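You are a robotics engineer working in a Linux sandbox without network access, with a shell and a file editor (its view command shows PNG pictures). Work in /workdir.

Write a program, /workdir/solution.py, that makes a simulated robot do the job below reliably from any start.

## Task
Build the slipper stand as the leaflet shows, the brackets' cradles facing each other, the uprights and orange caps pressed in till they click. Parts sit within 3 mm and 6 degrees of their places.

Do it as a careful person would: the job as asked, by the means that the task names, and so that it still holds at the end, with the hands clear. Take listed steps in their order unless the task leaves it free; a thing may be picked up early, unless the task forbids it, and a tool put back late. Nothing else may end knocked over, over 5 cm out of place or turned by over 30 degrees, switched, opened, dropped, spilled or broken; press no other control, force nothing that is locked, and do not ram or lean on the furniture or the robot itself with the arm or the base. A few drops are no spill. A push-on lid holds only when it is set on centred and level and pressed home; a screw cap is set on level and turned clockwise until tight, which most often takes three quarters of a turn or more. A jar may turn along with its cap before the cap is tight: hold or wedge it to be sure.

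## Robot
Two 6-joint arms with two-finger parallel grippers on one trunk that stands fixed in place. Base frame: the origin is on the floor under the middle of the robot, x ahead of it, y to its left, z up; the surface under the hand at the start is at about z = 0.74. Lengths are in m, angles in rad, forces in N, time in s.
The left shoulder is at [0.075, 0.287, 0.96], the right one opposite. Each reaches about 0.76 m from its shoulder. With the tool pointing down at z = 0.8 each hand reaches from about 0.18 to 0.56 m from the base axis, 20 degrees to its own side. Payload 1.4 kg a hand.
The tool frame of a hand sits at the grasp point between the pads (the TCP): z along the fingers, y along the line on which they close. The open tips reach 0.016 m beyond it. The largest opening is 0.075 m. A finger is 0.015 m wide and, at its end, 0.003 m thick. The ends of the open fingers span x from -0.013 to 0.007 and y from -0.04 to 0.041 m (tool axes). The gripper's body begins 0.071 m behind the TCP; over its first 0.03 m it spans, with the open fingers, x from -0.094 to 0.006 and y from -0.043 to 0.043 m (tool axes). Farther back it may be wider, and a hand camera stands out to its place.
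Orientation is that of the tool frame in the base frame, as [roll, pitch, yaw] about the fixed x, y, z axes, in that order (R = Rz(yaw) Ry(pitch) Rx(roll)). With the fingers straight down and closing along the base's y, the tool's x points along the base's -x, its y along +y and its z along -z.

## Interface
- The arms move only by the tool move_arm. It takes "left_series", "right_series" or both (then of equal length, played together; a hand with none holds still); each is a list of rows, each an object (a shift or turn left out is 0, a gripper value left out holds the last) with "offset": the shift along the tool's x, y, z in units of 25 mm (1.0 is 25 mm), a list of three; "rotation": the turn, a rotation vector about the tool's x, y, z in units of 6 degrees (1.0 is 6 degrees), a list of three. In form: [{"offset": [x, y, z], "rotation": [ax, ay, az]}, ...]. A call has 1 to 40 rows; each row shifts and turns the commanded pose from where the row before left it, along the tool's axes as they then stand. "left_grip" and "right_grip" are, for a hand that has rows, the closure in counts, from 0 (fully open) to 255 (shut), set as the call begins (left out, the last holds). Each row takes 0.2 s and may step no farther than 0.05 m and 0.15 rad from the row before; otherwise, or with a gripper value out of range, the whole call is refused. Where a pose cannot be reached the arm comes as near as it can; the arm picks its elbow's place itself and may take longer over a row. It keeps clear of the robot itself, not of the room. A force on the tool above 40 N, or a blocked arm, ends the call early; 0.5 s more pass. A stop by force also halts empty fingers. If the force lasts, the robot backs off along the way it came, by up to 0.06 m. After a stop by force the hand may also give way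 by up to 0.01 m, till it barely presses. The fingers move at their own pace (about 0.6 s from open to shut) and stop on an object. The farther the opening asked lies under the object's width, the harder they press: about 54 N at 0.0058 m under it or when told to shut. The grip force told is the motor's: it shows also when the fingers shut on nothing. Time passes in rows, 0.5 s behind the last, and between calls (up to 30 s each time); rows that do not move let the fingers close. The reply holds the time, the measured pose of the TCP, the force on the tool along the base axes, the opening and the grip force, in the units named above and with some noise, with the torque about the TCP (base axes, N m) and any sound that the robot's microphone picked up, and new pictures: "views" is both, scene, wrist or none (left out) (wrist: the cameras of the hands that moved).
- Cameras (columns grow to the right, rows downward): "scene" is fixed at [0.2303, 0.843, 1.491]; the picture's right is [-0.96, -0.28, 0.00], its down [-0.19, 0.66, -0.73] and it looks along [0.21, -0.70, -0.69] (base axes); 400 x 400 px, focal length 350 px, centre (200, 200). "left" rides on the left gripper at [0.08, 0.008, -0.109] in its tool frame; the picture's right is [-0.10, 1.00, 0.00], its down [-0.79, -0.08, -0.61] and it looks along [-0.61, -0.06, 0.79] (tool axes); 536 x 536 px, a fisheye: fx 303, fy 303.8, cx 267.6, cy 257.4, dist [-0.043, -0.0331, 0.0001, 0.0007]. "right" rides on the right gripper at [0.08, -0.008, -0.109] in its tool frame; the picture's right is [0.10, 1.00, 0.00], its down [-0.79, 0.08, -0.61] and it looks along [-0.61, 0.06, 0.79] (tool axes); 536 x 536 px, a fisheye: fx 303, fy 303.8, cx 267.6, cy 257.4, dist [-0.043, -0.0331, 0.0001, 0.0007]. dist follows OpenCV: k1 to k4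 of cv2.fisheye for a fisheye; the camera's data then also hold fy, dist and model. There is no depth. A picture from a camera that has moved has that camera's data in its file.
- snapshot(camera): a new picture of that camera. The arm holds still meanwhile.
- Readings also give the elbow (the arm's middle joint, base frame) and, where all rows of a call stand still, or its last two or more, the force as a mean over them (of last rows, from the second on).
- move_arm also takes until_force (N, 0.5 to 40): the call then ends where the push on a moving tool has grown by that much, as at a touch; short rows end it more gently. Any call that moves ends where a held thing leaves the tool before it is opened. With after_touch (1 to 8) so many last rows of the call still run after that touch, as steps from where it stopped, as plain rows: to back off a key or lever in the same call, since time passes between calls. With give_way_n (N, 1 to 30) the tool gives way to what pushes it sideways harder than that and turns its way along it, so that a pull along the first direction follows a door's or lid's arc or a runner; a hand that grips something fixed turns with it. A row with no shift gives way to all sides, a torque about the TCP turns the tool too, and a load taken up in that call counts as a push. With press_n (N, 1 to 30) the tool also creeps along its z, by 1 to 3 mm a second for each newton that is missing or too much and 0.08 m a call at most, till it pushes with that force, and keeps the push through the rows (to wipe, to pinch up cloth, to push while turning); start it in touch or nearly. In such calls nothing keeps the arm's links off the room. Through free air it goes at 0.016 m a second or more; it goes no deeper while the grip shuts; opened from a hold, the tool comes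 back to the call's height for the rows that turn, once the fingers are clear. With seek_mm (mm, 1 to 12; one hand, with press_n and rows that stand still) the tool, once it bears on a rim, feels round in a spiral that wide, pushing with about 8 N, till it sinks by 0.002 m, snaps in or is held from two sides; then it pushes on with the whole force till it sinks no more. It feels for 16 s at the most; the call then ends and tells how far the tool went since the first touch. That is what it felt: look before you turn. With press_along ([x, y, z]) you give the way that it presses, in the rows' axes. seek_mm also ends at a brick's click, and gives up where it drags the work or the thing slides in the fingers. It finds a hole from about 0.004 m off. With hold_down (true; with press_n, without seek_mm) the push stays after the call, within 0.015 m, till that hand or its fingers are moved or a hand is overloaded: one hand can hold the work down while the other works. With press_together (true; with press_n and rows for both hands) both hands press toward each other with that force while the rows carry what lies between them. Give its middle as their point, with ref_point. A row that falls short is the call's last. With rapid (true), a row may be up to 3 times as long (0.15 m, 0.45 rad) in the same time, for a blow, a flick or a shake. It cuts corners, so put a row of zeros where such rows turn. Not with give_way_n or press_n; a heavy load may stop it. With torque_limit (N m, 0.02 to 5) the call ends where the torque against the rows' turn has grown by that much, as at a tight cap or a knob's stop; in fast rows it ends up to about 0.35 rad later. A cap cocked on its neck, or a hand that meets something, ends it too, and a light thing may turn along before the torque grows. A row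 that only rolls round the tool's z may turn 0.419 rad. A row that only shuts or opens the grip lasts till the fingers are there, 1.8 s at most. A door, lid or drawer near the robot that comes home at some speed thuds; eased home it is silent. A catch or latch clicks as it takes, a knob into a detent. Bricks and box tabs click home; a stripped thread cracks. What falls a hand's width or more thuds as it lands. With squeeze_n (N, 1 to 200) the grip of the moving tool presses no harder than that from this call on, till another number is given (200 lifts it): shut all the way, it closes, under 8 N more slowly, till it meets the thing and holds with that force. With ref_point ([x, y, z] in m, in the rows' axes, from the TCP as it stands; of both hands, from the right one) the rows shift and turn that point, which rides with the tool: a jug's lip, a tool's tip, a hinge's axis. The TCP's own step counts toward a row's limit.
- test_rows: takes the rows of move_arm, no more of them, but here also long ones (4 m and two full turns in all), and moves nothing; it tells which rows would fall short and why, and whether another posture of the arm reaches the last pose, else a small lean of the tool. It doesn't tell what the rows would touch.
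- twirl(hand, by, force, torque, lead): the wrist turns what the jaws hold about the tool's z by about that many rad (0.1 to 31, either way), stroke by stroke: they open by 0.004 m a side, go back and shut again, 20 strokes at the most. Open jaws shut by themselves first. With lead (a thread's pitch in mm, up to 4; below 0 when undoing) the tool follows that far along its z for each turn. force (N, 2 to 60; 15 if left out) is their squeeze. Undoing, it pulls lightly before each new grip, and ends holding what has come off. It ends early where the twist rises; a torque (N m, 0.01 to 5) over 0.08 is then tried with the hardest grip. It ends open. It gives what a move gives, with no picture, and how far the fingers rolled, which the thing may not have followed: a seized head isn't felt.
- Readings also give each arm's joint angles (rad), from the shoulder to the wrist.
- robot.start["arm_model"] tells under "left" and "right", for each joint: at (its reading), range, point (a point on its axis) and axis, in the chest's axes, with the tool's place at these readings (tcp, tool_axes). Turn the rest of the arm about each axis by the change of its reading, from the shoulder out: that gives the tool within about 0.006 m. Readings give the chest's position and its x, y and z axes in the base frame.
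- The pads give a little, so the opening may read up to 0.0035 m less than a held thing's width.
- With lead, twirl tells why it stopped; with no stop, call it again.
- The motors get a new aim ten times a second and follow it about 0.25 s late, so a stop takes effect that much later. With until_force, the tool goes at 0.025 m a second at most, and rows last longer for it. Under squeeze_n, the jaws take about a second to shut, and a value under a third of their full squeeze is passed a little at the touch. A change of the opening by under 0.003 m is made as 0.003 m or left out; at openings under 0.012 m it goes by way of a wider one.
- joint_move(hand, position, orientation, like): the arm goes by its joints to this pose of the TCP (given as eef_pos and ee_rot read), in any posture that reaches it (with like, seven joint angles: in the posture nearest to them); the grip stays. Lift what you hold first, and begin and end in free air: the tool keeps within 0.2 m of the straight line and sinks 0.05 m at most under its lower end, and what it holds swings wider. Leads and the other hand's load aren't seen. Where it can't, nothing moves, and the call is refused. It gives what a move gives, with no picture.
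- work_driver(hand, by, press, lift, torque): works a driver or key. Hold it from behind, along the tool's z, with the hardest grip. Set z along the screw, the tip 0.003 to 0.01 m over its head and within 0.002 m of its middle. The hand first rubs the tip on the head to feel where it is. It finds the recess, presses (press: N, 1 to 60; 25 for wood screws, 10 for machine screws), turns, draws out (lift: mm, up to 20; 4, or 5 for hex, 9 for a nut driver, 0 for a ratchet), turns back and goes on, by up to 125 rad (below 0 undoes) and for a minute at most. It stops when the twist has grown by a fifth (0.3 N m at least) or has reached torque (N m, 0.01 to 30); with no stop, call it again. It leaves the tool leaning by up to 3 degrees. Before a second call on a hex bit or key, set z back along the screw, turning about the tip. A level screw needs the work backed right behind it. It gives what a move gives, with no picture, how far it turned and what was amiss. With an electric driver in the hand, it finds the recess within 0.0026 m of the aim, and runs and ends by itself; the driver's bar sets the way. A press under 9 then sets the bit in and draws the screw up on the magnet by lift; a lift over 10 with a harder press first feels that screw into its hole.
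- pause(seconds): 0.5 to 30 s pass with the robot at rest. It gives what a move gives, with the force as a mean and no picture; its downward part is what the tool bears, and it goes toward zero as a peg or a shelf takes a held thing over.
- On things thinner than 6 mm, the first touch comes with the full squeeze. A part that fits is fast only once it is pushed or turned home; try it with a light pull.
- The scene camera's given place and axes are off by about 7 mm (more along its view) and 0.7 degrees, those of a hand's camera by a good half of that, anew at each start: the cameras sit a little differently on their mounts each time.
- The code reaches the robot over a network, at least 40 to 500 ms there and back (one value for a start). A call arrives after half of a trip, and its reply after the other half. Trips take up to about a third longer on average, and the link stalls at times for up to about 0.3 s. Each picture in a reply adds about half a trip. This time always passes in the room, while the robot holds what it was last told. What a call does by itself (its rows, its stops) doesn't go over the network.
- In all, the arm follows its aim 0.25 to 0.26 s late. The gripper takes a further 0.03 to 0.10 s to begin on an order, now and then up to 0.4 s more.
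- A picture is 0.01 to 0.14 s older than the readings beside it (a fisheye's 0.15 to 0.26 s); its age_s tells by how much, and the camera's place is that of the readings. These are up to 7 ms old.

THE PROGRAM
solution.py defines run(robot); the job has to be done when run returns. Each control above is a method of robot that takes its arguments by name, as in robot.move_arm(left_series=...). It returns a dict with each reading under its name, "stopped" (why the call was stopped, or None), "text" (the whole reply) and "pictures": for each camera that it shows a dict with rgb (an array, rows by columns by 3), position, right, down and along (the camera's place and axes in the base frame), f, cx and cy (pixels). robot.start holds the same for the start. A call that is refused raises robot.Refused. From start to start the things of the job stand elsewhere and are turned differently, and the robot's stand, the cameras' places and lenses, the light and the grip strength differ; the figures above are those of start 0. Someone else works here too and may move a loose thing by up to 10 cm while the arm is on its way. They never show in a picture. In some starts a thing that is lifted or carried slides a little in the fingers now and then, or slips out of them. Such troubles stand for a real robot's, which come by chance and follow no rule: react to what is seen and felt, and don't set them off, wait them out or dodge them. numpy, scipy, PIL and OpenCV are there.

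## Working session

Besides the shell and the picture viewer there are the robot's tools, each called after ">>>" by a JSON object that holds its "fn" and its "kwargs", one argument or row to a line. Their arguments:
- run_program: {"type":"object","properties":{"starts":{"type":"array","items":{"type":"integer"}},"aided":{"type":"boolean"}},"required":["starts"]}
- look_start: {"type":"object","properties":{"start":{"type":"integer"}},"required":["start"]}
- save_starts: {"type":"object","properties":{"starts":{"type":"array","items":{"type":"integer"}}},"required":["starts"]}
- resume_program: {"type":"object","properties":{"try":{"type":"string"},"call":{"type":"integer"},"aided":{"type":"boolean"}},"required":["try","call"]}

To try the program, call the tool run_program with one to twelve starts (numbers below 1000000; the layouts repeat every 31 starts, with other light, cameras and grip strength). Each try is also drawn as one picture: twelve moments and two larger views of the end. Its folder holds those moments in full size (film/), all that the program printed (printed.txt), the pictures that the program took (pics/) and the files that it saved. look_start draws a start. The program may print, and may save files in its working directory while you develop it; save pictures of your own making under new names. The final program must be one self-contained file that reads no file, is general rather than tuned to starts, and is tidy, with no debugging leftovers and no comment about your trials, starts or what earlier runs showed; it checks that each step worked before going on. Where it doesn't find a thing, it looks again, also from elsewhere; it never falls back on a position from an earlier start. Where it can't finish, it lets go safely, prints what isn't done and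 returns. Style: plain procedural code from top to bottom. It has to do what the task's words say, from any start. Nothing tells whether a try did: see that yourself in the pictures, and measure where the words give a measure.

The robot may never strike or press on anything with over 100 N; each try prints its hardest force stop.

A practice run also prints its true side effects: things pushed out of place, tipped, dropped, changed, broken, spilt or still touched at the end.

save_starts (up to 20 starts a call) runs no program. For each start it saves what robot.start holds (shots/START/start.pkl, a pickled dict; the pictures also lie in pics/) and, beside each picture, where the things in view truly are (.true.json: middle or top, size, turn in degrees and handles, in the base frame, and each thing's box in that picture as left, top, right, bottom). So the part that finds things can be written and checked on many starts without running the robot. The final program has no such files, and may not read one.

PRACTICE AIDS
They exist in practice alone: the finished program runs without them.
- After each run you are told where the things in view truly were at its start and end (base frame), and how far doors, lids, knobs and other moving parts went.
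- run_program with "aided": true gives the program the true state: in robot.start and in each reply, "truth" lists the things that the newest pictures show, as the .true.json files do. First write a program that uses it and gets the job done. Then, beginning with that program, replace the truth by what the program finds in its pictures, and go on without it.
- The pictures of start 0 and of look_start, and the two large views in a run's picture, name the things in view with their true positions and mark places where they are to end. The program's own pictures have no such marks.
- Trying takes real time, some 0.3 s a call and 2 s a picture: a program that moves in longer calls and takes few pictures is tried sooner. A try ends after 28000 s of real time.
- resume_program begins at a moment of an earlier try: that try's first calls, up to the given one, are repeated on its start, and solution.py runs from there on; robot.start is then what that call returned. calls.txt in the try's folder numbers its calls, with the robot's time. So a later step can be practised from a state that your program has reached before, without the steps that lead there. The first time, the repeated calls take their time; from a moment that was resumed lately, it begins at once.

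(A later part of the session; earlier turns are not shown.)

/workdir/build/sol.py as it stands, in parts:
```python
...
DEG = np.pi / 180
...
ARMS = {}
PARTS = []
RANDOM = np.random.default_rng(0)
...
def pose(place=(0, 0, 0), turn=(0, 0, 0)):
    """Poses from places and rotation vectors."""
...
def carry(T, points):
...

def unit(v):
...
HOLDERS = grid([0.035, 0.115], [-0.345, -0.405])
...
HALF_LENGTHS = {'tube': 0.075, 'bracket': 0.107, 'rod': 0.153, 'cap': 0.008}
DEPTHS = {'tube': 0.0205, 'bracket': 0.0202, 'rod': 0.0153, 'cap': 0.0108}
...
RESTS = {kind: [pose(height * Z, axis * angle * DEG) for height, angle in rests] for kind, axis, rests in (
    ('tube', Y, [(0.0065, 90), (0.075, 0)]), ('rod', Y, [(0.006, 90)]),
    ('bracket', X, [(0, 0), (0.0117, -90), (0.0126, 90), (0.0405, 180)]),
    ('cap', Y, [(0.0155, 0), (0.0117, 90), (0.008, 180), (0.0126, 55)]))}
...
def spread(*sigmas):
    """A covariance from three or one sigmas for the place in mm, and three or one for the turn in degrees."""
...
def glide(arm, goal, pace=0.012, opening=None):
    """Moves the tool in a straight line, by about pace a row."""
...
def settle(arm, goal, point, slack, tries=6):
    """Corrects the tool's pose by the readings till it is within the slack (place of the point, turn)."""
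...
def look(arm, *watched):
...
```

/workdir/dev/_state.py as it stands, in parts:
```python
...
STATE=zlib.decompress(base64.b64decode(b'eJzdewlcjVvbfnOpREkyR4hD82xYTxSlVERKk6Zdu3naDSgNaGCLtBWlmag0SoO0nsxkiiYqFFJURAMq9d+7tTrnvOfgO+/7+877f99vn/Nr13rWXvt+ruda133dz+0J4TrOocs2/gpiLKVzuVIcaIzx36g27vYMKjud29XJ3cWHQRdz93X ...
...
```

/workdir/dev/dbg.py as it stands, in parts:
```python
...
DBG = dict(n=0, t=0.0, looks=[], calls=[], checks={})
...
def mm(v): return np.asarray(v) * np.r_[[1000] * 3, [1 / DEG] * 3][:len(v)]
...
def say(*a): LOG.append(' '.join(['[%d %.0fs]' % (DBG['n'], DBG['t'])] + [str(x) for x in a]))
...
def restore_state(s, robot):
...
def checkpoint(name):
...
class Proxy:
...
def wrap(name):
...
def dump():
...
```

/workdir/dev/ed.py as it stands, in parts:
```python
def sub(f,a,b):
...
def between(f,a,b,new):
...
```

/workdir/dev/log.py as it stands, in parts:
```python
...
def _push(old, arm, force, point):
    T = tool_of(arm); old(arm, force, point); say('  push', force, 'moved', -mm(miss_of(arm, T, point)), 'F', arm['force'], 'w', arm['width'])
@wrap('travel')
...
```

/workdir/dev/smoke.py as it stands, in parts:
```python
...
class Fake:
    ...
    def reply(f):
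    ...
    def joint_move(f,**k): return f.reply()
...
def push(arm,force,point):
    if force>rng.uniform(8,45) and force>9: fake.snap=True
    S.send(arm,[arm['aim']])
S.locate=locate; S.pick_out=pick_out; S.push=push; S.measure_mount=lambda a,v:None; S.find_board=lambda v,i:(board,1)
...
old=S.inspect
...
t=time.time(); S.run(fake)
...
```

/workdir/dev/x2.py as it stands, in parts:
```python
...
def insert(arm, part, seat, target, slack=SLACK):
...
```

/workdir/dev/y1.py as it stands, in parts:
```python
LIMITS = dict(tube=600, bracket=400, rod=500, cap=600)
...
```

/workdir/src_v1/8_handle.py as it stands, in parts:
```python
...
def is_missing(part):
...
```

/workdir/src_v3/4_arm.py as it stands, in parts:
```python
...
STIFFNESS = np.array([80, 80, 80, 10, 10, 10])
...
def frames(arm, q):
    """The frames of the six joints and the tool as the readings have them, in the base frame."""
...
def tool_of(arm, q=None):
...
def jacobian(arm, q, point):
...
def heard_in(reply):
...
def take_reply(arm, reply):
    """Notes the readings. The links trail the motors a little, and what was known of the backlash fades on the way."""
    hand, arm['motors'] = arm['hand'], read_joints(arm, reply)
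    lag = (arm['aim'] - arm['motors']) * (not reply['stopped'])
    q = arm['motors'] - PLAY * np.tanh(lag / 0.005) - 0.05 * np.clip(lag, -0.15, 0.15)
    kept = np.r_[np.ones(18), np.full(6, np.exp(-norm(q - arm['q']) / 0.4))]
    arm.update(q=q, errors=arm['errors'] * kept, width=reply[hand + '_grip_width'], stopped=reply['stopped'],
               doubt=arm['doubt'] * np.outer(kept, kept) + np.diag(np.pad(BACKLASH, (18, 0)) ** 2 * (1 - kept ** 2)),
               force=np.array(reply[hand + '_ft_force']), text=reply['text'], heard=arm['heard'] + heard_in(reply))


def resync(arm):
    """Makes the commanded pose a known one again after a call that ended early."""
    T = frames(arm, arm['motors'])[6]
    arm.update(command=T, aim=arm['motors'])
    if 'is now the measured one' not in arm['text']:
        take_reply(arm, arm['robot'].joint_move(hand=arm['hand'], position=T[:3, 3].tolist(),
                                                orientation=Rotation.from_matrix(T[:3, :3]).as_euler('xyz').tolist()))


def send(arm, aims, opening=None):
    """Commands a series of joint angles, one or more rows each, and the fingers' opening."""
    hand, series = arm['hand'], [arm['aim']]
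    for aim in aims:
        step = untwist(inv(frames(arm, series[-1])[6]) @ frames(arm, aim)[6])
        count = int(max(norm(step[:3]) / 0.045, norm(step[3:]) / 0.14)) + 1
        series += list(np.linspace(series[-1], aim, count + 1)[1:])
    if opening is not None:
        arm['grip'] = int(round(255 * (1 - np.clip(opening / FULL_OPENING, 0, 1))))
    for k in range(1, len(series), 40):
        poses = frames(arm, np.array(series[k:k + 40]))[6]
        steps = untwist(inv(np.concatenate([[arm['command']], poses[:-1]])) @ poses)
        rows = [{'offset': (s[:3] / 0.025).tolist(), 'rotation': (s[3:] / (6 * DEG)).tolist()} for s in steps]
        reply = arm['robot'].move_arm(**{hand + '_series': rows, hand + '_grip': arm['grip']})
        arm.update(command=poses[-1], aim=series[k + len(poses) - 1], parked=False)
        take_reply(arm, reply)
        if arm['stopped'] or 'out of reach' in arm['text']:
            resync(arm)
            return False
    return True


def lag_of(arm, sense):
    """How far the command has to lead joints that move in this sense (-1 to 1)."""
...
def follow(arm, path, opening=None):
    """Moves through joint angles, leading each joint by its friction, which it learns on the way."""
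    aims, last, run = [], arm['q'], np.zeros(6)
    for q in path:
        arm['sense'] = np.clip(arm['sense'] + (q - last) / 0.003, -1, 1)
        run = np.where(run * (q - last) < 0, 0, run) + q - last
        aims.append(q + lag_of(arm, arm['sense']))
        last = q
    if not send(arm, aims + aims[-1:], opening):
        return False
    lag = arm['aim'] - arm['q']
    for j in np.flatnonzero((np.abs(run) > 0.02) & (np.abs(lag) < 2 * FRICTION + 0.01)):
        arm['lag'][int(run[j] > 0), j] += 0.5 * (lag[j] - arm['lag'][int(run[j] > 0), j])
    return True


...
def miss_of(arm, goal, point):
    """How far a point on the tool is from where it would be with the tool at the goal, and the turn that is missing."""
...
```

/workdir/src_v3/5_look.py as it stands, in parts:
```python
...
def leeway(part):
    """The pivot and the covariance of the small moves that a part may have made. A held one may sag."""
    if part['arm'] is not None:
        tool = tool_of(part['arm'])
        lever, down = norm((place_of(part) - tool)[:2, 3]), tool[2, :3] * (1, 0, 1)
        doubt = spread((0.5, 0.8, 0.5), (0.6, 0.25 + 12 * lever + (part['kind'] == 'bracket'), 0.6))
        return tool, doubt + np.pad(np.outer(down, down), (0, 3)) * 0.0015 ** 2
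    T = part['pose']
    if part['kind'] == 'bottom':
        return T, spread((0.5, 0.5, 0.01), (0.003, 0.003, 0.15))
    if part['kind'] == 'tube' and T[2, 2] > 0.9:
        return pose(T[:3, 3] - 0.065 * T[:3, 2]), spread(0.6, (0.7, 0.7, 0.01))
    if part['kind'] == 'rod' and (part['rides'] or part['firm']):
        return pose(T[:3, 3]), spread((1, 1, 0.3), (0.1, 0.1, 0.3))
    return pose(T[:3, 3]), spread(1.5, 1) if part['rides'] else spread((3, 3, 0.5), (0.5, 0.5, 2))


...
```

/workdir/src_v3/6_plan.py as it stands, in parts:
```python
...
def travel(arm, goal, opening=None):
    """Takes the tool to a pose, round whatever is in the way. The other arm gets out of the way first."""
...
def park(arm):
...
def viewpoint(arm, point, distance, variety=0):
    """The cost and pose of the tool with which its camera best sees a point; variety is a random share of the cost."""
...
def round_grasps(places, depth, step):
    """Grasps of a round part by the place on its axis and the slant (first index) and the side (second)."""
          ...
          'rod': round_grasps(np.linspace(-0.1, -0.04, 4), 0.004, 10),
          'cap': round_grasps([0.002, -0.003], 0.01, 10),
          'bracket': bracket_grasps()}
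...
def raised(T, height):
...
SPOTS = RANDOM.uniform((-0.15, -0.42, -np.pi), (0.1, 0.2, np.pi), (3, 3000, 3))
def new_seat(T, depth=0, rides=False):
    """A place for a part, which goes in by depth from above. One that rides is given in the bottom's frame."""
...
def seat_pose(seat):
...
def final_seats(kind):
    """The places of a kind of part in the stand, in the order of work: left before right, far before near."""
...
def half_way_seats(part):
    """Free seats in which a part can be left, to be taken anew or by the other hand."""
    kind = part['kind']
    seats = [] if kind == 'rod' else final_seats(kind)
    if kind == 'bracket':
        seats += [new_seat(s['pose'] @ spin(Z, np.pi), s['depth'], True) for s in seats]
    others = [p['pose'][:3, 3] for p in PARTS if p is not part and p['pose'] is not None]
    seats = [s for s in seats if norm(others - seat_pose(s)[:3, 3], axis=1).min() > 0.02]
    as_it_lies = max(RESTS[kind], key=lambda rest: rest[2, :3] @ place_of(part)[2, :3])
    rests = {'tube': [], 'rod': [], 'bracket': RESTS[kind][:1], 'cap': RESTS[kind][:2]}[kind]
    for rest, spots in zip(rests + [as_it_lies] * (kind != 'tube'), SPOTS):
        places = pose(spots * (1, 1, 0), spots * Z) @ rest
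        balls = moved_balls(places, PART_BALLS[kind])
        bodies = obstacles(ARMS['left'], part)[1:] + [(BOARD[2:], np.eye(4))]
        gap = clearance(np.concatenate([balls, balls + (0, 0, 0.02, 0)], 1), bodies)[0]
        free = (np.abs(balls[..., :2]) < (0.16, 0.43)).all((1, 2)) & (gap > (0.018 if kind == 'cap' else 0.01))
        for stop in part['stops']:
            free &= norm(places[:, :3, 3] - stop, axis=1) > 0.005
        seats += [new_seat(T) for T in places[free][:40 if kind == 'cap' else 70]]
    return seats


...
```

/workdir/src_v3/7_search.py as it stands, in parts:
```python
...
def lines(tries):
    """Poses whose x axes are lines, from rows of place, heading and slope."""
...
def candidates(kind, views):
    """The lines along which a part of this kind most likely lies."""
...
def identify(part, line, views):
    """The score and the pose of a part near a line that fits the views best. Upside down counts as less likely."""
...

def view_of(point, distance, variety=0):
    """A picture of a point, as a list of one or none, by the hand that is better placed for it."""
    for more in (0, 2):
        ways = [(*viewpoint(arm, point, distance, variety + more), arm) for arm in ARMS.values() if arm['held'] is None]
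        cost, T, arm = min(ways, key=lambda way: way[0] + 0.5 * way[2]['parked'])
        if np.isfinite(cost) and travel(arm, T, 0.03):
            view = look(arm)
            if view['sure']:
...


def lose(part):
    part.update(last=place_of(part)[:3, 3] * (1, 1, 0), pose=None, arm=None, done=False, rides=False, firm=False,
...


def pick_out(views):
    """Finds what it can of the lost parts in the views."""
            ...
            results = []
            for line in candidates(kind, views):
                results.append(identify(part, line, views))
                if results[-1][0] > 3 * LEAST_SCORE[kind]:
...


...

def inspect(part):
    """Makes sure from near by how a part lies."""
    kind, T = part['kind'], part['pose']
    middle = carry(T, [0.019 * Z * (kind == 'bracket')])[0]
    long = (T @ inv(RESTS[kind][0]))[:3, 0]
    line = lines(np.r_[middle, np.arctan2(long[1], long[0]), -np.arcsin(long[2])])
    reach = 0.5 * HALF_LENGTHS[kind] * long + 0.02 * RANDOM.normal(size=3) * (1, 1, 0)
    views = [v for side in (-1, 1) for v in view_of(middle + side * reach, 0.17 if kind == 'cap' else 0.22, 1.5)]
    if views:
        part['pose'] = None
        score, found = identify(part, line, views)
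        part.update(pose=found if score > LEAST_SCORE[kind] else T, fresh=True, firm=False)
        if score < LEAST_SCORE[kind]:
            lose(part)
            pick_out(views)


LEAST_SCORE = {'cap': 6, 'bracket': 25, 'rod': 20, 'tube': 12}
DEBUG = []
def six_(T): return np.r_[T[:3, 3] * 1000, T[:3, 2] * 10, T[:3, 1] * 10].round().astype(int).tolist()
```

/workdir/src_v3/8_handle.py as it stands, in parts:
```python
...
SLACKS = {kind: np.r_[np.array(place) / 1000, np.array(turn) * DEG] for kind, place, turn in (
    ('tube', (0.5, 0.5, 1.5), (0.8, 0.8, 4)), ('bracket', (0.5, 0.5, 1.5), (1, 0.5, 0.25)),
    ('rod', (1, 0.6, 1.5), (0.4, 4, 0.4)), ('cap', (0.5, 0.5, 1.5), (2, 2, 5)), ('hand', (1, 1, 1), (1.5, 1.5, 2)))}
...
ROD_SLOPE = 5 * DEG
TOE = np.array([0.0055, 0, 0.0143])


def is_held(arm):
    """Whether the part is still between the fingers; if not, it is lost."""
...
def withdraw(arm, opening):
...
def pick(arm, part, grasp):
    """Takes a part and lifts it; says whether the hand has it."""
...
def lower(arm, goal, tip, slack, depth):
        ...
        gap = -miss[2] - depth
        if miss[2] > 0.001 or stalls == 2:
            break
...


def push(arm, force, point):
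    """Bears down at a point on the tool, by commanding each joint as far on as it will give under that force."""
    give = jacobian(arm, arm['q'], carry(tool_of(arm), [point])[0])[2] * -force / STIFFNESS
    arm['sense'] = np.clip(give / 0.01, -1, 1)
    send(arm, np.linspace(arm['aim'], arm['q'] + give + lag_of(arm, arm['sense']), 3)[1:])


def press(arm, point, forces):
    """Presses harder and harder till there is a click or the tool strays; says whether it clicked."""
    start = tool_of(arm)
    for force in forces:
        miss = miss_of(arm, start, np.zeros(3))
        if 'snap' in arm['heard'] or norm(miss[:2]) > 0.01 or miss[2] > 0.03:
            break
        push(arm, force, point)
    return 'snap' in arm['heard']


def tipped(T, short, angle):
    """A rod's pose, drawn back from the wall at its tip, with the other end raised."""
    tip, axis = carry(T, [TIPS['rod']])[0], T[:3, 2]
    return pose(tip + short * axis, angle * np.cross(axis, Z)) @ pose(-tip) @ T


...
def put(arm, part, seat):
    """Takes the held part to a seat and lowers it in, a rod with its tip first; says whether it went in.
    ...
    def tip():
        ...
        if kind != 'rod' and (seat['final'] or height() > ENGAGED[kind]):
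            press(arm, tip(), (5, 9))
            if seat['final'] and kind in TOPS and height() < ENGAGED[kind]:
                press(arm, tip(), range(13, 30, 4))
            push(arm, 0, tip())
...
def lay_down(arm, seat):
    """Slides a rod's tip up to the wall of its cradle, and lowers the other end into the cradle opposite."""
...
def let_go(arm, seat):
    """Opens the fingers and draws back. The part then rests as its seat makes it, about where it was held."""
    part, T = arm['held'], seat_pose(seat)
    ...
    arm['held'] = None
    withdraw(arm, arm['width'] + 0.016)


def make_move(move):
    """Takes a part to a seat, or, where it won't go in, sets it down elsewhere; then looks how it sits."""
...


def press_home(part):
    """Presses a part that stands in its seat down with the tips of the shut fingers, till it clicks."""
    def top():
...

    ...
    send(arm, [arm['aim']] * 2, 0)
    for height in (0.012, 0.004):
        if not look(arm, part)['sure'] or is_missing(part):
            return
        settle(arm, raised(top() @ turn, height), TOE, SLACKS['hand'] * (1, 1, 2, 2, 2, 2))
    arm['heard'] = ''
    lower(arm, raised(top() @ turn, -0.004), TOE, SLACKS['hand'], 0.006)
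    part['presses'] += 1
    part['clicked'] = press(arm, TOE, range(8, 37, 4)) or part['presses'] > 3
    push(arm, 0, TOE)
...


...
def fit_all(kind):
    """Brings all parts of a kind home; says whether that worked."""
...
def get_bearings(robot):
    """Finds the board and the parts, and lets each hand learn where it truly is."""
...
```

```bash
cd /workdir && python dev/lg.py 013_start11 100 122; python dev/nud3.py 013_start11 right 112 122; python dev/lg.py 013_start11 178 232; python dev/nud3.py 013_start11 right 186 202
```

```text
100 settle [3.1 -0.4 -6.7 -0.2 -0.3 -0.3] -> [2 -2.7 2.9 0.4 -0.6 0.2] n 4 False
102 PICK w 0.0122
103 R 0.69 jump [-0.7 0.4 0.7] stand [-1.1 0.7 -0.2] | tube5 56/64 [0.4 0.1 0.4 0 0 0] tube5 ERR[-2.7 -1.4 -0.4] y-90.0 t1 S[0.6 -1.3 0]
104 travel right 8s miss [-2.3 1.4 -8.3] q [30 62 31 48 -1 0] w 0.0122
105 R 0.84 jump [-0.3 -1.1 -0.5] stand [0.2 0.1 0] | tube5 56/66 [-0.2 0 -0.3 0 0 0] tube5 ERR[-1.7 -2.8 1.7] y-79.0 t0 S[0.7 -1.2 0]
107 R 0.82 jump [0 0.2 0.5] stand [0.1 0 0] | tube5 56/66 [-0.1 0 -0.1 0 0 0] tube5 ERR[-0.9 -2.4 1.2] y-78.0 t0 S[0.8 -1.1 0]
107 settle [0.6 1.4 -0.7 0.1 -0.3 0] -> [0.6 1.4 -0.7 0.1 -0.3 0] n 0
111 lower (0.6 0.2 -23.3) (0.9 -0.3 -20.2) (0.9 -0.3 -20.3) (1.0 0.1 -20.5) end [1 0.1 -20.5 0.4 -0.5 -0.1] F [-1.6 -1.1 4.8]
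112 push 5 -5.6 -4.5 -16.8 | 9 -0.3 0.9 0.1
113 PRESS False
114 push 13 -0.6 -1 -0.3
115 TEXT move_arm heard: snap
115 push 17 -3.5 0.8 -3
115 PRESS
116 push 0 4.1 -0.4 1
116 PUT
117 push 0 1.1 -2 4.4
120 R 0.78 jump [-0.1 3 0.9] stand [0 -0.6 -0.1] | tube5 83/98 [-0.4 -0.7 0 -0.1 -0.1 -0.1] tube5 ERR[0.9 2.1 5.8] y-77.0 t0 S[-0.2 1.3 0]
120 MOVED tube5 clicked fresh
120 PLAN tube4 right cost 11.7 grasp [-1 0 33 -13 150 4] to [-66 -152 101 0 0 30] final cpu 0
121 travel right 9s miss [-1.7 2.7 -1.2] q [12 43 65 44 1 3] w 0.0282
122 R 0.80 jump [0.6 0.1 -0.1] stand [-0.2 0 0] | tube4 69/86 [0.3 0.1 0.1 -0.1 0.2 0] tube4 ERR[0.3 0.1 0.1] y-90.0 t0 S[-0.4 1.3 0]
112 t225.5 q  524 1108  670  747   -7    2 | lag    0   34   34   47   -3    3 | ft lag  -11   22   13   37   28  -10 | tip  589    7  865
113 t226.7 q  525 1110  672  747   -7    0 | lag    0   81   64   84   -2    3 | ft lag   -5   74   42   76   12   -3 | tip  588    7  863
114 t227.6 q  525 1110  675  750   -9    0 | lag    2  111   79  123   -2    1 | ft lag    2  104   61  125   -1    0 | tip  587    7  861
115 t228.6 q  527 1108  691  747   -7    0 | lag   -1  141   84  169   -4    2 | ft lag    6  149   94  240   -6    4 | tip  584    6  857
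116 t230.0 q  525 1110  663  744   -7    2 | lag    3  -24   31  -28    0   -3 | ft lag    1  -18  -20 -123   -5    0 | tip  590    9  866
117 t231.0 q  522 1114  641  764   -2   -3 | lag    1  -16   28  -41   -6    5 | ft lag   -1  -33  -30 -152  -13   12 | tip  592    6  870
118 t232.8 q  524 1112  644  764    0   -5 | lag   -1  -14   25  -41   -8    7 | ft lag   -2   -6  -10  -77    5   -6 | tip  591    6  870
119 t235.0 q  520 1047  574  878   -2   -5 | lag    0  -83   60  -25   -1   -5 | ft lag   -6   -8   -3    4   14   -4 | tip  585    1  921
121 t244.1 q  216  744 1140  757   21   47 | lag   13   13   39  -38   21  -11 | ft lag    5   11   11   41   -7   -4 | tip  575 -188  904
178 R 0.76 jump [0.1 0.6 0.7] stand [0 -0.1 0] | bracket10 108/119 [0.6 0.1 1.1 0.1 0 0.2] bracket10 ERR[-0.4 0.3 0.8] y90.0 t1 S[0.1 0.5 0]
179 travel right 7s miss [-0.1 0 3.2] q [40 43 51 64 19 36] w 0.0214
180 R 0.80 jump [-0.2 0 -0.8] stand [0 -0.1 0] | bracket10 69/111 [-0.3 0 -1 0 0.9 0] bracket10 ERR[0 1.2 2.1] y90.0 t0 S[0.1 0.4 0]
182 R 0.83 jump [-0.9 -0.6 -0.4] stand [0.1 -0.1 0] | bracket10 89/107 [0.3 0 0.9 0 -0.9 0] bracket10 ERR[-1.4 0.3 -0.2] y90.0 t0 S[0.3 0.3 0]
182 settle [0.7 0.7 4.4 0.2 0.1 0] -> [0.7 0.7 4.4 0.2 0.1 0] n 0
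189 lower (0.8 0.4 -23.0) (1.8 0.6 -16.9) (1.6 0.4 -16.7) (1.6 0.5 -5.8) (1.5 0.7 -2.3) (0.8 0.3 -1.7) (-0.2 -0.2 -1.9) end [-0.2 -0.2 -1.9 1.7 -0.5 0.1] F [-7.1 -6.2 1.7]
190 push 5 1.5 -1.6 -0.4 | 9 -2.4 1.2 0.1
191 PRESS False
192 push 0 0.8 -0.4 1.6
193 R 0.85 jump [0.3 0.7 -0.5] stand [0 0.2 0] | bracket10 60/106 [-0.5 0 -1.2 0 0.5 0.1] bracket10 ERR[0 0.7 0] y90.0 t1 S[0.3 0.5 0]
193 PUT
194 push 0 -0.1 -0.4 1.8
197 R 0.80 jump [0.4 0.2 0.9] stand [0 -0.2 0] | bracket10 123/151 [-0.6 -0.3 -0.9 -0.1 -0.7 0] bracket10 ERR[-1.6 0.8 4.8] y90.0 t0 S[0.3 0.3 0]
197 MOVED bracket10 fresh
197 PLAN bracket10 right cost 13.6 grasp [28 -2 18 -174 0 47] to [24 -156 156 0 0 180] final cpu 0
198 travel right 2s miss [-1.7 -1.4 -1.3] q [41 41 51 66 19 38] w 0.0374
199 R 0.80 jump [-0.2 0 -0.4] stand [0.1 -0.1 0] | bracket10 116/149 [0.1 0 -0.2 0.1 -0.2 0] bracket10 ERR[-1.5 0.8 4.6] y90.0 t0 S[0.3 0.2 0]
201 R 0.82 jump [-0.9 0.2 -0.6] stand [0.1 -0.1 0] | bracket10 83/120 [0.7 -0.2 -0.6 -0.1 -0.3 0] bracket10 ERR[-1 0.6 4] y90.0 t0 S[0.4 0.1 0]
207 settle [-1.2 0.2 -4.1 -0.6 0.3 0] -> [0.8 -0.3 0 -0.6 -0.5 -0.4] n 5
211 settle [2.4 -0.3 -5.8 -0.6 -0.5 -0.4] -> [1.8 3.2 1.2 1.2 -0.7 -0.3] n 4 False
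213 PICK w 0.0214
214 R 0.79 jump [0.1 0.5 -0.1] stand [-0.1 -0.4 0] | bracket10 89/111 [0.9 0.2 1.6 -0.2 1.1 0.4] bracket10 ERR[-0.9 2 0.9] y90.0 t1 S[0.3 1.7 0]
215 travel right 1s miss [0.8 -1.3 0.3] q [40 43 51 64 18 37] w 0.0214
216 R 0.78 jump [-0.4 0.2 0.3] stand [0 -0.4 0] | bracket10 83/109 [0 -0.1 -0.1 0.1 0 0] bracket10 ERR[-0.6 0.7 1] y90.0 t1 S[0.4 1.3 0]
218 R 0.80 jump [0.1 -0.1 0.3] stand [-0.1 -0.2 0] | bracket10 88/110 [0.1 0.1 0 -0.1 0 0] bracket10 ERR[-0.3 0.8 0.6] y90.0 t0 S[0.3 1.1 0]
218 settle [-1.1 1.1 1.6 0.4 -0.6 -0.2] -> [-1.1 1.1 1.6 0.4 -0.6 -0.2] n 0
222 lower (-0.8 -0.9 -21.0) (-1.0 -0.5 -20.1) (-1.0 -0.1 -19.9) (-1.3 -1.1 -20.0) end [-1.3 -1.1 -20 0 -0.6 -0.1] F [0.8 1.4 5.8]
223 push 5 -2.7 -2.3 -15.4 | 9 -0.9 0.3 -3.3
224 PRESS False
225 push 0 0.4 -0.3 -0.8
226 R 0.86 jump [0.1 0.6 -0.1] stand [-0.3 -0.3 -0.1] | bracket10 67/102 [-0.5 0 -0.5 0.1 -1.6 -0.1] bracket10 ERR[-0.8 1.5 1] y90.0 t1 S[1 0.9 0]
226 PUT
227 push 0 0.3 0.1 0.1
230 R 0.82 jump [0.1 -0.2 0] stand [-0.1 -0.2 0] | bracket10 129/148 [0.1 0.1 0.4 0 0 0] bracket10 ERR[0 1.6 0.4] y90.0 t0 S[0.9 0.6 0]
230 MOVED bracket10 fresh
230 PLAN bracket11 right cost 26.9 grasp [-21 -15 37 -104 104 38] to [-64 -252 0 0 0 -60] cpu 4
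231 travel right 11s miss [-1.7 1.7 1] q [16 47 68 66 -10 96] w 0.0304
232 R 0.78 jump [0.8 -0.8 -0.8] stand [-0.1 -0.4 0]
186 t352.9 q  700  750 1012  998  333  639 | lag    8   19    8  -19   20   15 | ft lag    2   -1   -6  -57    0   11 | tip  468    5  930
187 t353.7 q  700  757 1012  997  337  642 | lag    8   21    8  -18   16   14 | ft lag    3   -7  -18 -135   -6   26 | tip  469    5  927
188 t354.5 q  702  761 1011  995  342  642 | lag    6   27    9  -31   11   14 | ft lag    6    4  -15 -150  -25   28 | tip  469    5  925
189 t355.2 q  702  766 1002  997  345  637 | lag    6   32   18  -36    8  -13 | ft lag    6   10  -16 -183  -32   14 | tip  470    5  926
190 t356.4 q  696  770 1002 1002  340  637 | lag    3   46   53   43  -41    4 | ft lag   -2   29    3  -86  -45   17 | tip  471    3  923
191 t357.4 q  698  770 1002 1009  338  637 | lag   -2   74   67   68  -58    4 | ft lag   -6   65   33    4  -41    7 | tip  468    3  923
192 t358.4 q  698  768  988 1012  344  639 | lag    0  -17   24  -22   -3   -3 | ft lag    6  -17  -28 -172   -8   19 | tip  471    4  928
194 t359.7 q  698  766  983 1019  344  637 | lag   -1  -12   18  -20    0    2 | ft lag   -5  -15  -18  -91   21    3 | tip  471    3  930
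195 t361.3 q  698  766  984 1018  344  637 | lag   -1  -12   17  -19    0    2 | ft lag   -3   -5   -4  -19   12    0 | tip  471    3  930
196 t363.5 q  716  761  805 1206  352  653 | lag   12  -32   -1   11   17   17 | ft lag    4  -13  -12  -52    0   11 | tip  459    4  977
198 t365.5 q  716  705  895 1145  335  661 | lag   10  -62   62  -51  -16   16 | ft lag   -3   11   27  208   -1  -20 | tip  455    5  979
200 t367.6 q  691  698 1023 1005  328  642 | lag   -1  -50   37  -35  -11   -7 | ft lag   -6    7   24  182   15  -30 | tip  468    0  951
202 t369.3 q  698  700 1079  944  337  642 | lag   13    8   28  -30   22   -3 | ft lag    0    9   12   67    3   -8 | tip  468    3  937
```

```bash
cd /workdir && python - <<'E'
import sys; sys.path.insert(0,'dev')
from ed import *
between('src/4_arm.py','def resync(arm):','def send(','''def resync(arm):
    """Makes the commanded pose a known one again after a call that ended early or fell short."""
    T = frames(arm, arm['motors'])[6]
    arm.update(command=T, aim=arm['motors'])
    try:
        take_reply(arm, arm['robot'].joint_move(hand=arm['hand'], position=T[:3, 3].tolist(), like=arm['angles'],
                                                orientation=Rotation.from_matrix(T[:3, :3]).as_euler('xyz').tolist()))
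    except arm['robot'].Refused:
        print('The', arm['hand'], 'arm goes on from its measured pose.')


''')
sub('src/4_arm.py',"""               force=np.array(reply[hand + '_ft_force']), text=reply['text'], heard=arm['heard'] + heard_in(reply))""",
"""               force=np.array(reply[hand + '_ft_force']), text=reply['text'], heard=arm['heard'] + heard_in(reply),
               angles=[float(angle) for angle in reply[hand + '_joint angles']])""")
sub('src/4_arm.py',"""    lag = arm['aim'] - arm['q']
    for j in np.flatnonzero(""","""    lag = arm['aim'] - arm['q']
    if np.abs(lag).max() > 0.13:
        resync(arm)
        return False
    for j in np.flatnonzero(""")
between('src/8_handle.py','def push(','def tipped(','''def push(arm, force, point):
    """Bears down at a point on the tool, by commanding each joint as far on as it will give under that force.
    Says whether the arm could: too long a lead counts as a blocked arm."""
    give = jacobian(arm, arm['q'], carry(tool_of(arm), [point])[0])[2] * -force / STIFFNESS
    arm['sense'] = np.clip(give / 0.01, -1, 1)
    aim = arm['q'] + give + lag_of(arm, arm['sense'])
    lead = norm((tool_of(arm, aim) - tool_of(arm))[:3, 3])
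    return lead < MOST_LEAD and aim[2] > 0.4 and send(arm, np.linspace(arm['aim'], aim, 3)[1:])


def press(arm, point, forces, stray):
    """Presses harder and harder till there is a click or the point strays; says whether it clicked."""
    start = tool_of(arm)
    for force in forces:
        miss = miss_of(arm, start, point)
        if 'snap' in arm['heard'] or norm(miss[:2]) > stray or miss[2] > 0.03 or norm(miss[3:]) > 5 * DEG:
            break
        if not push(arm, force, point):
            break
    return 'snap' in arm['heard']


''')
sub('src/8_handle.py',"TOE = np.array([0.0055, 0, 0.0143])\n","TOE = np.array([0.0055, 0, 0.0143])\nMOST_LEAD = 0.215\n")
sub('src/8_handle.py',"press(arm, tip(), (5, 9))","press(arm, tip(), (5, 9), 0.012)")
sub('src/8_handle.py',"press(arm, tip(), range(13, 30, 4))","press(arm, tip(), range(13, 30, 3), 0.008)")
sub('src/8_handle.py',"press(arm, TOE, range(8, 37, 4))","press(arm, TOE, range(8, 37, 4), 0.0045)")
sub('src/8_handle.py',"if miss[2] > 0.001 or stalls == 2:","if miss[2] > 0.001 or stalls >= (4 if gap < -0.002 and -miss[2] > 0.006 else 2):")
sub('src/6_plan.py',"'cap': round_grasps([0.002, -0.003], 0.01, 10)","'cap': round_grasps([0.0035, -0.003], 0.01, 10)")
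sub('src/5_look.py',"""    return pose(T[:3, 3]), spread(1.5, 1) if part['rides'] else""","""    if part['kind'] == 'bracket' and part['rides']:
        return T, spread((0.7, 0.7, 3), (0.5, 1.5, 0.3))
    return pose(T[:3, 3]), spread(1.5, 1) if part['rides'] else""")
E
grep -n "lower\|PRESS_HOME" runs/013_start{8,11,27}/log.txt | grep -B1 PRESS_HOME | cut -c1-260; python dev/lg.py 013_start27 478 506;  python dev/lg.py 013_start27 540 564
```

```text
runs/013_start8/log.txt:567:[631 1069s]   lower (0.8 -1.1 -9.4) (1.1 -1.5 -6.5) (1.0 -1.3 -6.5) (0.7 -1.4 -6.4) (0.5 -1.4 -6.1) end [ 0.5 -1.4 -6.1 -0.6 -2.2  0.1] F [ 2.3 -3.   3.4]
runs/013_start8/log.txt:573:[635 1074s] PRESS_HOME None
--
runs/013_start11/log.txt:502:[547 907s]   lower (0.1 -0.8 -8.2) (-0.7 -0.4 -6.7) (-1.6 0.1 -5.5) (-1.6 0.1 -5.6) (-1.4 -0.1 -5.8) end [-1.4 -0.1 -5.8 -0.3 -2.9  0. ] F [ 4.  -0.3  6.3]
runs/013_start11/log.txt:510:[553 913s] PRESS_HOME None
--
runs/013_start27/log.txt:452:[500 1019s]   lower (-0.2 0.5 -8.8) (0.0 0.4 -5.6) (-0.3 0.3 -5.5) (-0.4 -0.4 -5.5) end [-0.4 -0.4 -5.5  0.1 -2.7  0.3] F [ 2.4 -1.3  4.3]
runs/013_start27/log.txt:460:[506 1028s] PRESS_HOME None
--
runs/013_start27/log.txt:510:[559 1119s]   lower (0.2 -0.8 -9.7) (0.0 -0.6 -9.8) end [ 0.  -0.6 -9.8  2.3 -1.6  0.1] F [-4.9 -2.2  5.1]
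runs/013_start27/log.txt:517:[564 1126s] PRESS_HOME None
480 L 0.95 jump [0.8 0.2 0.8] stand [-0.1 0 -0.1] | cap13 28/28 [-0.7 -0.1 -0.4 0 0 -0.1] cap13 ERR[-0.7 -0.9 0.9] y-129.0 t0 S[0 -0.2 0]
480 MOVED cap13 fresh
481 travel left 2s miss [0.1 1.3 -4.1] q [2 -4 101 74 1 -6] w 0.0379
483 L 0.95 jump [-0.1 -0.2 -0.1] stand [0.1 0 0] | cap13 23/24 [0.2 0.1 0 0 0 0] cap13 ERR[-0.5 -0.8 0.9] y-129.0 t0 S[0.1 -0.2 0]
489 settle [0.2 1.2 -22 -0.2 0.8 0.2] -> [-0.3 0 -1.8 -0.2 -3.4 0] n 6
490 L 0.95 jump [0.4 0.4 -0.8] stand [0 -0.1 0] | cap13 24/24 [0 -0.1 0 0 0 0] cap13 ERR[-0.5 -0.9 0.8] y-129.0 t0 S[0.1 -0.4 0]
496 settle [-0.7 -0.5 -9.1 -0.2 -3.5 0] -> [0.1 0.3 -2.5 -0.1 -4.7 0] n 6
500 lower (-0.2 0.5 -8.8) (0.0 0.4 -5.6) (-0.3 0.3 -5.5) (-0.4 -0.4 -5.5) end [-0.4 -0.4 -5.5 0.1 -2.7 0.3] F [2.4 -1.3 4.3]
501 push 8 -0.1 -0.1 0.1 | 12 0.2 -0.5 0 | 16 0 0.5 -0.1
504 TEXT move_arm heard: snap
504 push 20 0.2 -0.2 -1.1
504 PRESS
505 push 0 -0.1 0.6 -0.1
506 PRESS_HOME None
506 PLAN cap15 right cost 9.9 grasp [-4 3 11 52 142 -14] to [121 -158 201 0 0 70] final cpu 0
540 push 0 1.5 2.8 8.6
541 R 0.85 jump [0.5 -1 -0.4] stand [0.1 0.4 0.1] | cap15 17/23 [0.1 0 0.1 0 0 0] cap15 ERR[0.7 0.7 -1.7] y7.0 t2 S[0.5 0.8 0]
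541 PUT
542 push 0 0.5 -0.7 0.2
545 R 0.87 jump [-0.9 0.4 -0.7] stand [0.1 0 0] | cap15 29/29 [0.7 0 0.6 0 -0.1 0] cap15 ERR[0.5 0.4 -1.1] y7.0 t0 S[0.5 0.8 0]
545 MOVED cap15 fresh
546 travel right 3s miss [-0.9 -0.6 3.2] q [35 37 54 55 1 5] w 0.0379
548 R 0.87 jump [-0.4 -0.3 -0.6] stand [0 0.1 0] | cap15 32/33 [-0.1 0.1 0.3 0.1 -0.1 0] cap15 ERR[0.4 0.4 -0.8] y7.0 t0 S[0.6 0.9 0]
552 settle [-0.6 -0.5 -14.1 0.4 -0.4 -0.2] -> [0.1 0.4 0.9 1.8 -1.4 0.9] n 4
553 R 0.84 jump [0.4 0.1 2] stand [0 0.1 0] | cap15 33/34 [-0.2 0.1 0 0.1 -0.1 0] cap15 ERR[0.2 0.5 -0.8] y7.0 t0 S[0.6 1 0]
557 settle [-0.6 0.3 -9.1 1.6 -1.2 1] -> [0.1 -0.8 -1.6 2 -1.7 0.7] n 4
559 lower (0.2 -0.8 -9.7) (0.0 -0.6 -9.8) end [0 -0.6 -9.8 2.3 -1.6 0.1] F [-4.9 -2.2 5.1]
560 push 8 1.2 -1.5 -0.2 | 12 -1.1 0.3 -0.7
562 TEXT move_arm heard: snap
562 push 16 -0.7 0.4 -1.4
562 PRESS
563 push 0 1.9 0.4 3.2
564 PRESS_HOME None
564 PLAN cap14 right cost 9.4 grasp [4 -3 11 -39 -146 -10] to [-68 -156 201 0 0 -170] final cpu 0
```

```bash
cd /workdir && python dev/see.py 013_start27 490 553 548 z; python dev/nud3.py 013_start27 right 552 564
```

```text
490 left 0.95 []
553 right 0.84 []
548 right 0.87 []
552 t1111.3 q  614  668  949  958   38   99 | lag    5  -39    7  -13   18   14 | ft lag    2   -1    9   91   -2    3 | tip  489    0  990
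554 t1113.2 q  616  672  949  958   33  101 | lag    3   35   10  -13  -17   12 | ft lag    3    9    2  -25  -14    9 | tip  488    2  988
555 t1114.2 q  616  682  956  955   31   99 | lag    3   41    7  -10  -15  -19 | ft lag    4   15    9   13  -13   -3 | tip  487    2  981
556 t1115.2 q  616  682  958  953   31   96 | lag    3   45    5   -8  -15  -22 | ft lag    2   29   19   33   -5   -5 | tip  487    1  980
557 t1116.3 q  616  684  958  953   31   94 | lag    3   47    5   -8  -15  -23 | ft lag    3   30   12  -40  -12   -2 | tip  488    1  979
558 t1117.5 q  616  684  958  953   29   82 | lag    3   52    5   -8  -13  -17 | ft lag    2   27    9  -48   -5   -2 | tip  488    1  979
559 t1118.6 q  616  684  958  953   35   86 | lag    3   58    5   -8   19   18 | ft lag   -7   32    8  -83   18    3 | tip  488    1  979
560 t1119.8 q  613  686  958  960   31   84 | lag    3   71   43   98  -16    2 | ft lag    2   49   25    0   -9    2 | tip  487   -1  977
561 t1121.1 q  613  688  958  965   31   84 | lag    0   95   58  132  -25    3 | ft lag   -6   81   51   85    9   -6 | tip  487   -2  976
562 t1122.3 q  614  693  956  969   31   84 | lag    1  117   76  167  -29    4 | ft lag    2  102   58   53  -14    2 | tip  486   -2  974
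563 t1124.0 q  613  686  944  962   33   86 | lag    1   -3   -4    6    2   -4 | ft lag   -4  -12  -18 -106    9    1 | tip  489    0  982
564 t1126.0 q  611  733  726 1127   31   86 | lag   -2   29  -25   22    0   -4 | ft lag   -1  -11  -23 -183    1    3 | tip  489   -1 1016
```

View /workdir/v/a.png

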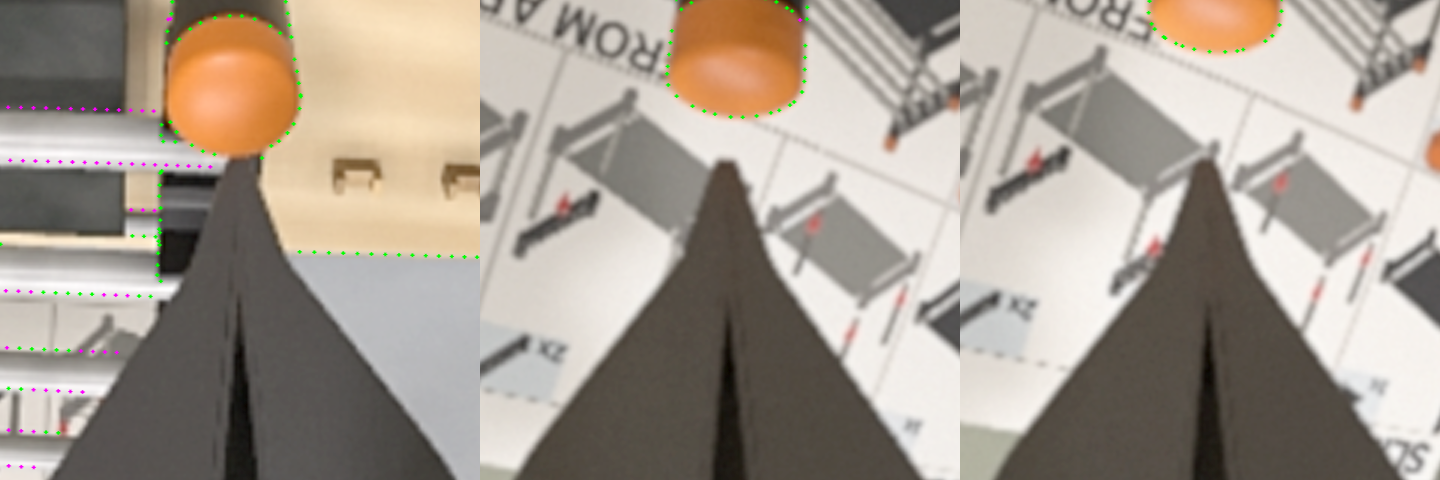

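```bash
cd /workdir && python - <<'E'
import sys; sys.path.insert(0,'dev')
from ed import *
between('src/7_search.py','def view_of(','def lose(','''def line_of(kind, T):
    """The line along which a part in this pose lies."""
    middle, long = carry(T, [0.019 * Z * (kind == 'bracket')])[0], unit((T @ inv(RESTS[kind][0]))[:3, 0])
    return lines(np.r_[middle, np.arctan2(long[1], long[0]), -np.arcsin(long[2])])


def view_of(point, distance, variety=0):
    """A picture of a point, as a list of one or none, by the hand that is better placed for it."""
    for farther, more in ((0, 0), (0, 2), (0.09, 2)):
        ways = [(*viewpoint(arm, point, distance + farther, variety + more), arm)
                for arm in ARMS.values() if arm['held'] is None]
        cost, T, arm = min(ways, key=lambda way: way[0] + 0.5 * way[2]['parked'])
        if np.isfinite(cost) and travel(arm, T, 0.03):
            view = look(arm)
            if view['sure']:
                return [view]
    return []


''')
sub('src/7_search.py',"""            for line in candidates(kind, views):
""","""            for line in candidates(kind, views) + [line_of(kind, T) for T in empty_places(kind)]:
""")
sub('src/7_search.py',"""def pick_out(views):""",'''def empty_places(kind):
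    """The places in the stand, and the tubes' holders, in which no known part is."""
    places = [seat_pose(seat) for seat in final_seats(kind)] + [pose((x, y, 0.075)) for x, y in HOLDERS if kind == 'tube']
    taken = np.array([p['pose'][:3, 3] for p in PARTS if p['pose'] is not None])
    return [T for T in places if norm(taken - T[:3, 3], axis=1).min() > 0.02]


def pick_out(views):''')
between('src/7_search.py','def inspect(','LEAST_SCORE = ','''def inspect(part):
    """Makes sure from near by how a part lies. One that stands upright is seen from two sides."""
    kind, T = part['kind'], part['pose']
    line = line_of(kind, T)
    reach = 0.5 * HALF_LENGTHS[kind] * line[:3, 0] + 0.02 * RANDOM.normal(size=3) * (1, 1, 0)
    middle = line[:3, 3]
    if abs(line[2, 0]) > 0.7:
        middle, reach = middle - 0.07 * X, 0.06 * Y
    views = [v for side in (-1, 1) for v in view_of(middle + side * reach, 0.17 if kind == 'cap' else 0.22, 1.5)]
    if views:
        part['pose'] = None
        score, found = identify(part, line, views)
        part.update(pose=found if score > LEAST_SCORE[kind] else T, fresh=True, firm=False)
        if score < LEAST_SCORE[kind]:
            lose(part)
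            pick_out(views)


''')
sub('src/6_plan.py',"""    for rest, spots in zip(rests + [as_it_lies] * (kind != 'tube'), SPOTS):""",
"""    for rest, spots in zip(rests + [as_it_lies] * (kind != 'tube' or as_it_lies[2, 2] < 0.5), SPOTS):""")
sub('src/8_handle.py',"""            return
        settle(arm, raised(top() @ turn, height), TOE, SLACKS['hand'] * (1, 1, 2, 2, 2, 2))
""","""            return
        glide(arm, raised(top() @ turn, height), 0.006)
    settle(arm, raised(top() @ turn, 0.006), TOE, SLACKS['hand'] * (1, 1, 2, 2, 2, 2))
""")
sub('src/8_handle.py',"for height in (0.012, 0.004):","for height in (0.014, 0.007):")
open('src/8_handle.py','a').write('''

def clear_hands():
    """Sets down what a hand still holds, and takes both arms out of the way."""
    for arm in ARMS.values():
        if is_held(arm):
            set_aside(arm, [])
        park(arm)


def run(robot):
    steps = ['tube', 'bracket', 'rod', 'cap']
    try:
        get_bearings(robot)
        while steps and fit_all(steps[0]):
            steps.pop(0)
    except robot.Refused as refusal:
        print('The robot refused a call:', refusal)
    clear_hands()
    print('Not fitted: the ' + 's, the '.join(steps) + 's.' if steps else 'The stand is built.')
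''')
between('src/8_handle.py','def make_move(','def press_home(','''def set_aside(arm, seats):
    """Leaves the held part in one of these seats or in some other free one."""
    part = arm['held']
    for _, seat in sorted((suited(arm, s) for s in seats + half_way_seats(part)), key=first)[:3]:
        if put(arm, part, seat) or not is_held(arm):
            break
    if is_held(arm):
        let_go(arm, seat)


def make_move(move):
    """Takes a part to a seat, or, where it won't go in, sets it down elsewhere."""
    arm, part, seat = move['arm'], move['part'], move['seat']
    home = new_seat(part['pose'], DEPTHS[part['kind']] * part['firm'])
    if not pick(arm, part, move['grasp']):
        return
    if put(arm, part, seat):
        if seat['final'] and part['kind'] == 'rod':
            lay_down(arm, seat)
        if is_held(arm):
            let_go(arm, seat)
    elif is_held(arm):
        set_aside(arm, [home])


''')
sub('src/8_handle.py',"""    withdraw(arm, arm['width'] + 0.016)

""","""    withdraw(arm, arm['width'] + 0.016)
    part['fresh'] = look(arm, part)['sure'] and not is_missing(part)

""")
sub('src/8_handle.py','''"""Opens the fingers and draws back. The part then rests as its seat makes it, about where it was held."""''',
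'''"""Opens the fingers, draws back and looks. The part rests as its seat makes it, about where it was held."""''')
open('dev/y1.py','w').write('''LIMITS = dict(tube=700, bracket=600, rod=600, cap=800)
@wrap('fit_all')
def _fit_all(old, kind):
    checkpoint(kind + ('' if kind not in DBG['checks'] else '_again')); DBG['limit'] = (DBG['t'] or 0) + LIMITS[kind]; DBG['kind'] = kind
    return old(kind)
@wrap('get_bearings')
def _get_bearings(old, robot):
    if 'STATE' in globals(): DBG['t'] = robot.start.get('time_s', 0); return restore_state(STATE, robot)
    if 'truth' in robot.start:
        DBG['truth'] = robot.start['truth']
        rod = min((t for t in DBG['truth'] if 'rod' in t['name']), key=lambda t: t['centre'][1])
        DBG['board'] = np.array(rod['centre']) - (0, 0.221, 0.016)
    old(robot)
@wrap('run')
def _run(old, robot):
    try: old(Proxy(robot))
    except Exception as e: say(traceback.format_exc() if str(e) != 'too long' else 'TOO LONG'); print(traceback.format_exc()[-300:] if str(e) != 'too long' else 'too long at ' + DBG['kind'])
    dump()
_final = run
def run(robot): return _final(robot)
''')
sub('dev/log.py',"T = tool_of(arm); old(arm, force, point); say('  push', force, 'moved', -mm(miss_of(arm, T, point)), 'F', arm['force'], 'w', arm['width'])",
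 "T = tool_of(arm); r = old(arm, force, point); say('  push', str(force) + '!' * (not r), 'moved', -mm(miss_of(arm, T, point)), 'F', arm['force'], 'w', arm['width']); return r")
open('dev/log.py','a').write('''@wrap('resync')
def _resync(old, arm):
    say('RESYNC', arm['hand'], ((arm['aim'] - arm['q']) * 1000).round()); old(arm)
''')
sub('dev/smoke.py',"    S.send(arm,[arm['aim']])","    return S.send(arm,[arm['aim']])")
E
dev/mk.sh dev/dbg.py dev/log.py dev/y1.py && python dev/smoke.py 1
```

```text
1792 solution.py
The stand is built.
1 robot 903s cpu 20 done 14 plans 21
```

```bash
cd /workdir && grep -n "^def " src/8_handle.py && dev/mk.sh dev/dbg.py dev/log.py dev/y1.py && python dev/smoke.py 0
```

```text
16:def is_held(arm):
25:def withdraw(arm, opening):
30:def pick(arm, part, grasp):
53:def lower(arm, goal, tip, slack, depth):
71:def push(arm, force, point):
81:def press(arm, point, forces, stray):
93:def tipped(T, short, angle):
99:def feel(part, view, rise):
106:def put(arm, part, seat):
157:def lay_down(arm, seat):
163:def let_go(arm, seat):
177:def set_aside(arm, seats):
187:def make_move(move):
202:def press_home(part):
234:def take_stock(kind):
248:def survey(kind):
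260:def fit_all(kind):
289:def get_bearings(robot):
314:def clear_hands():
322:def run(robot):
1792 solution.py
The stand is built.
0 robot 1162s cpu 60 done 14 plans 27
```

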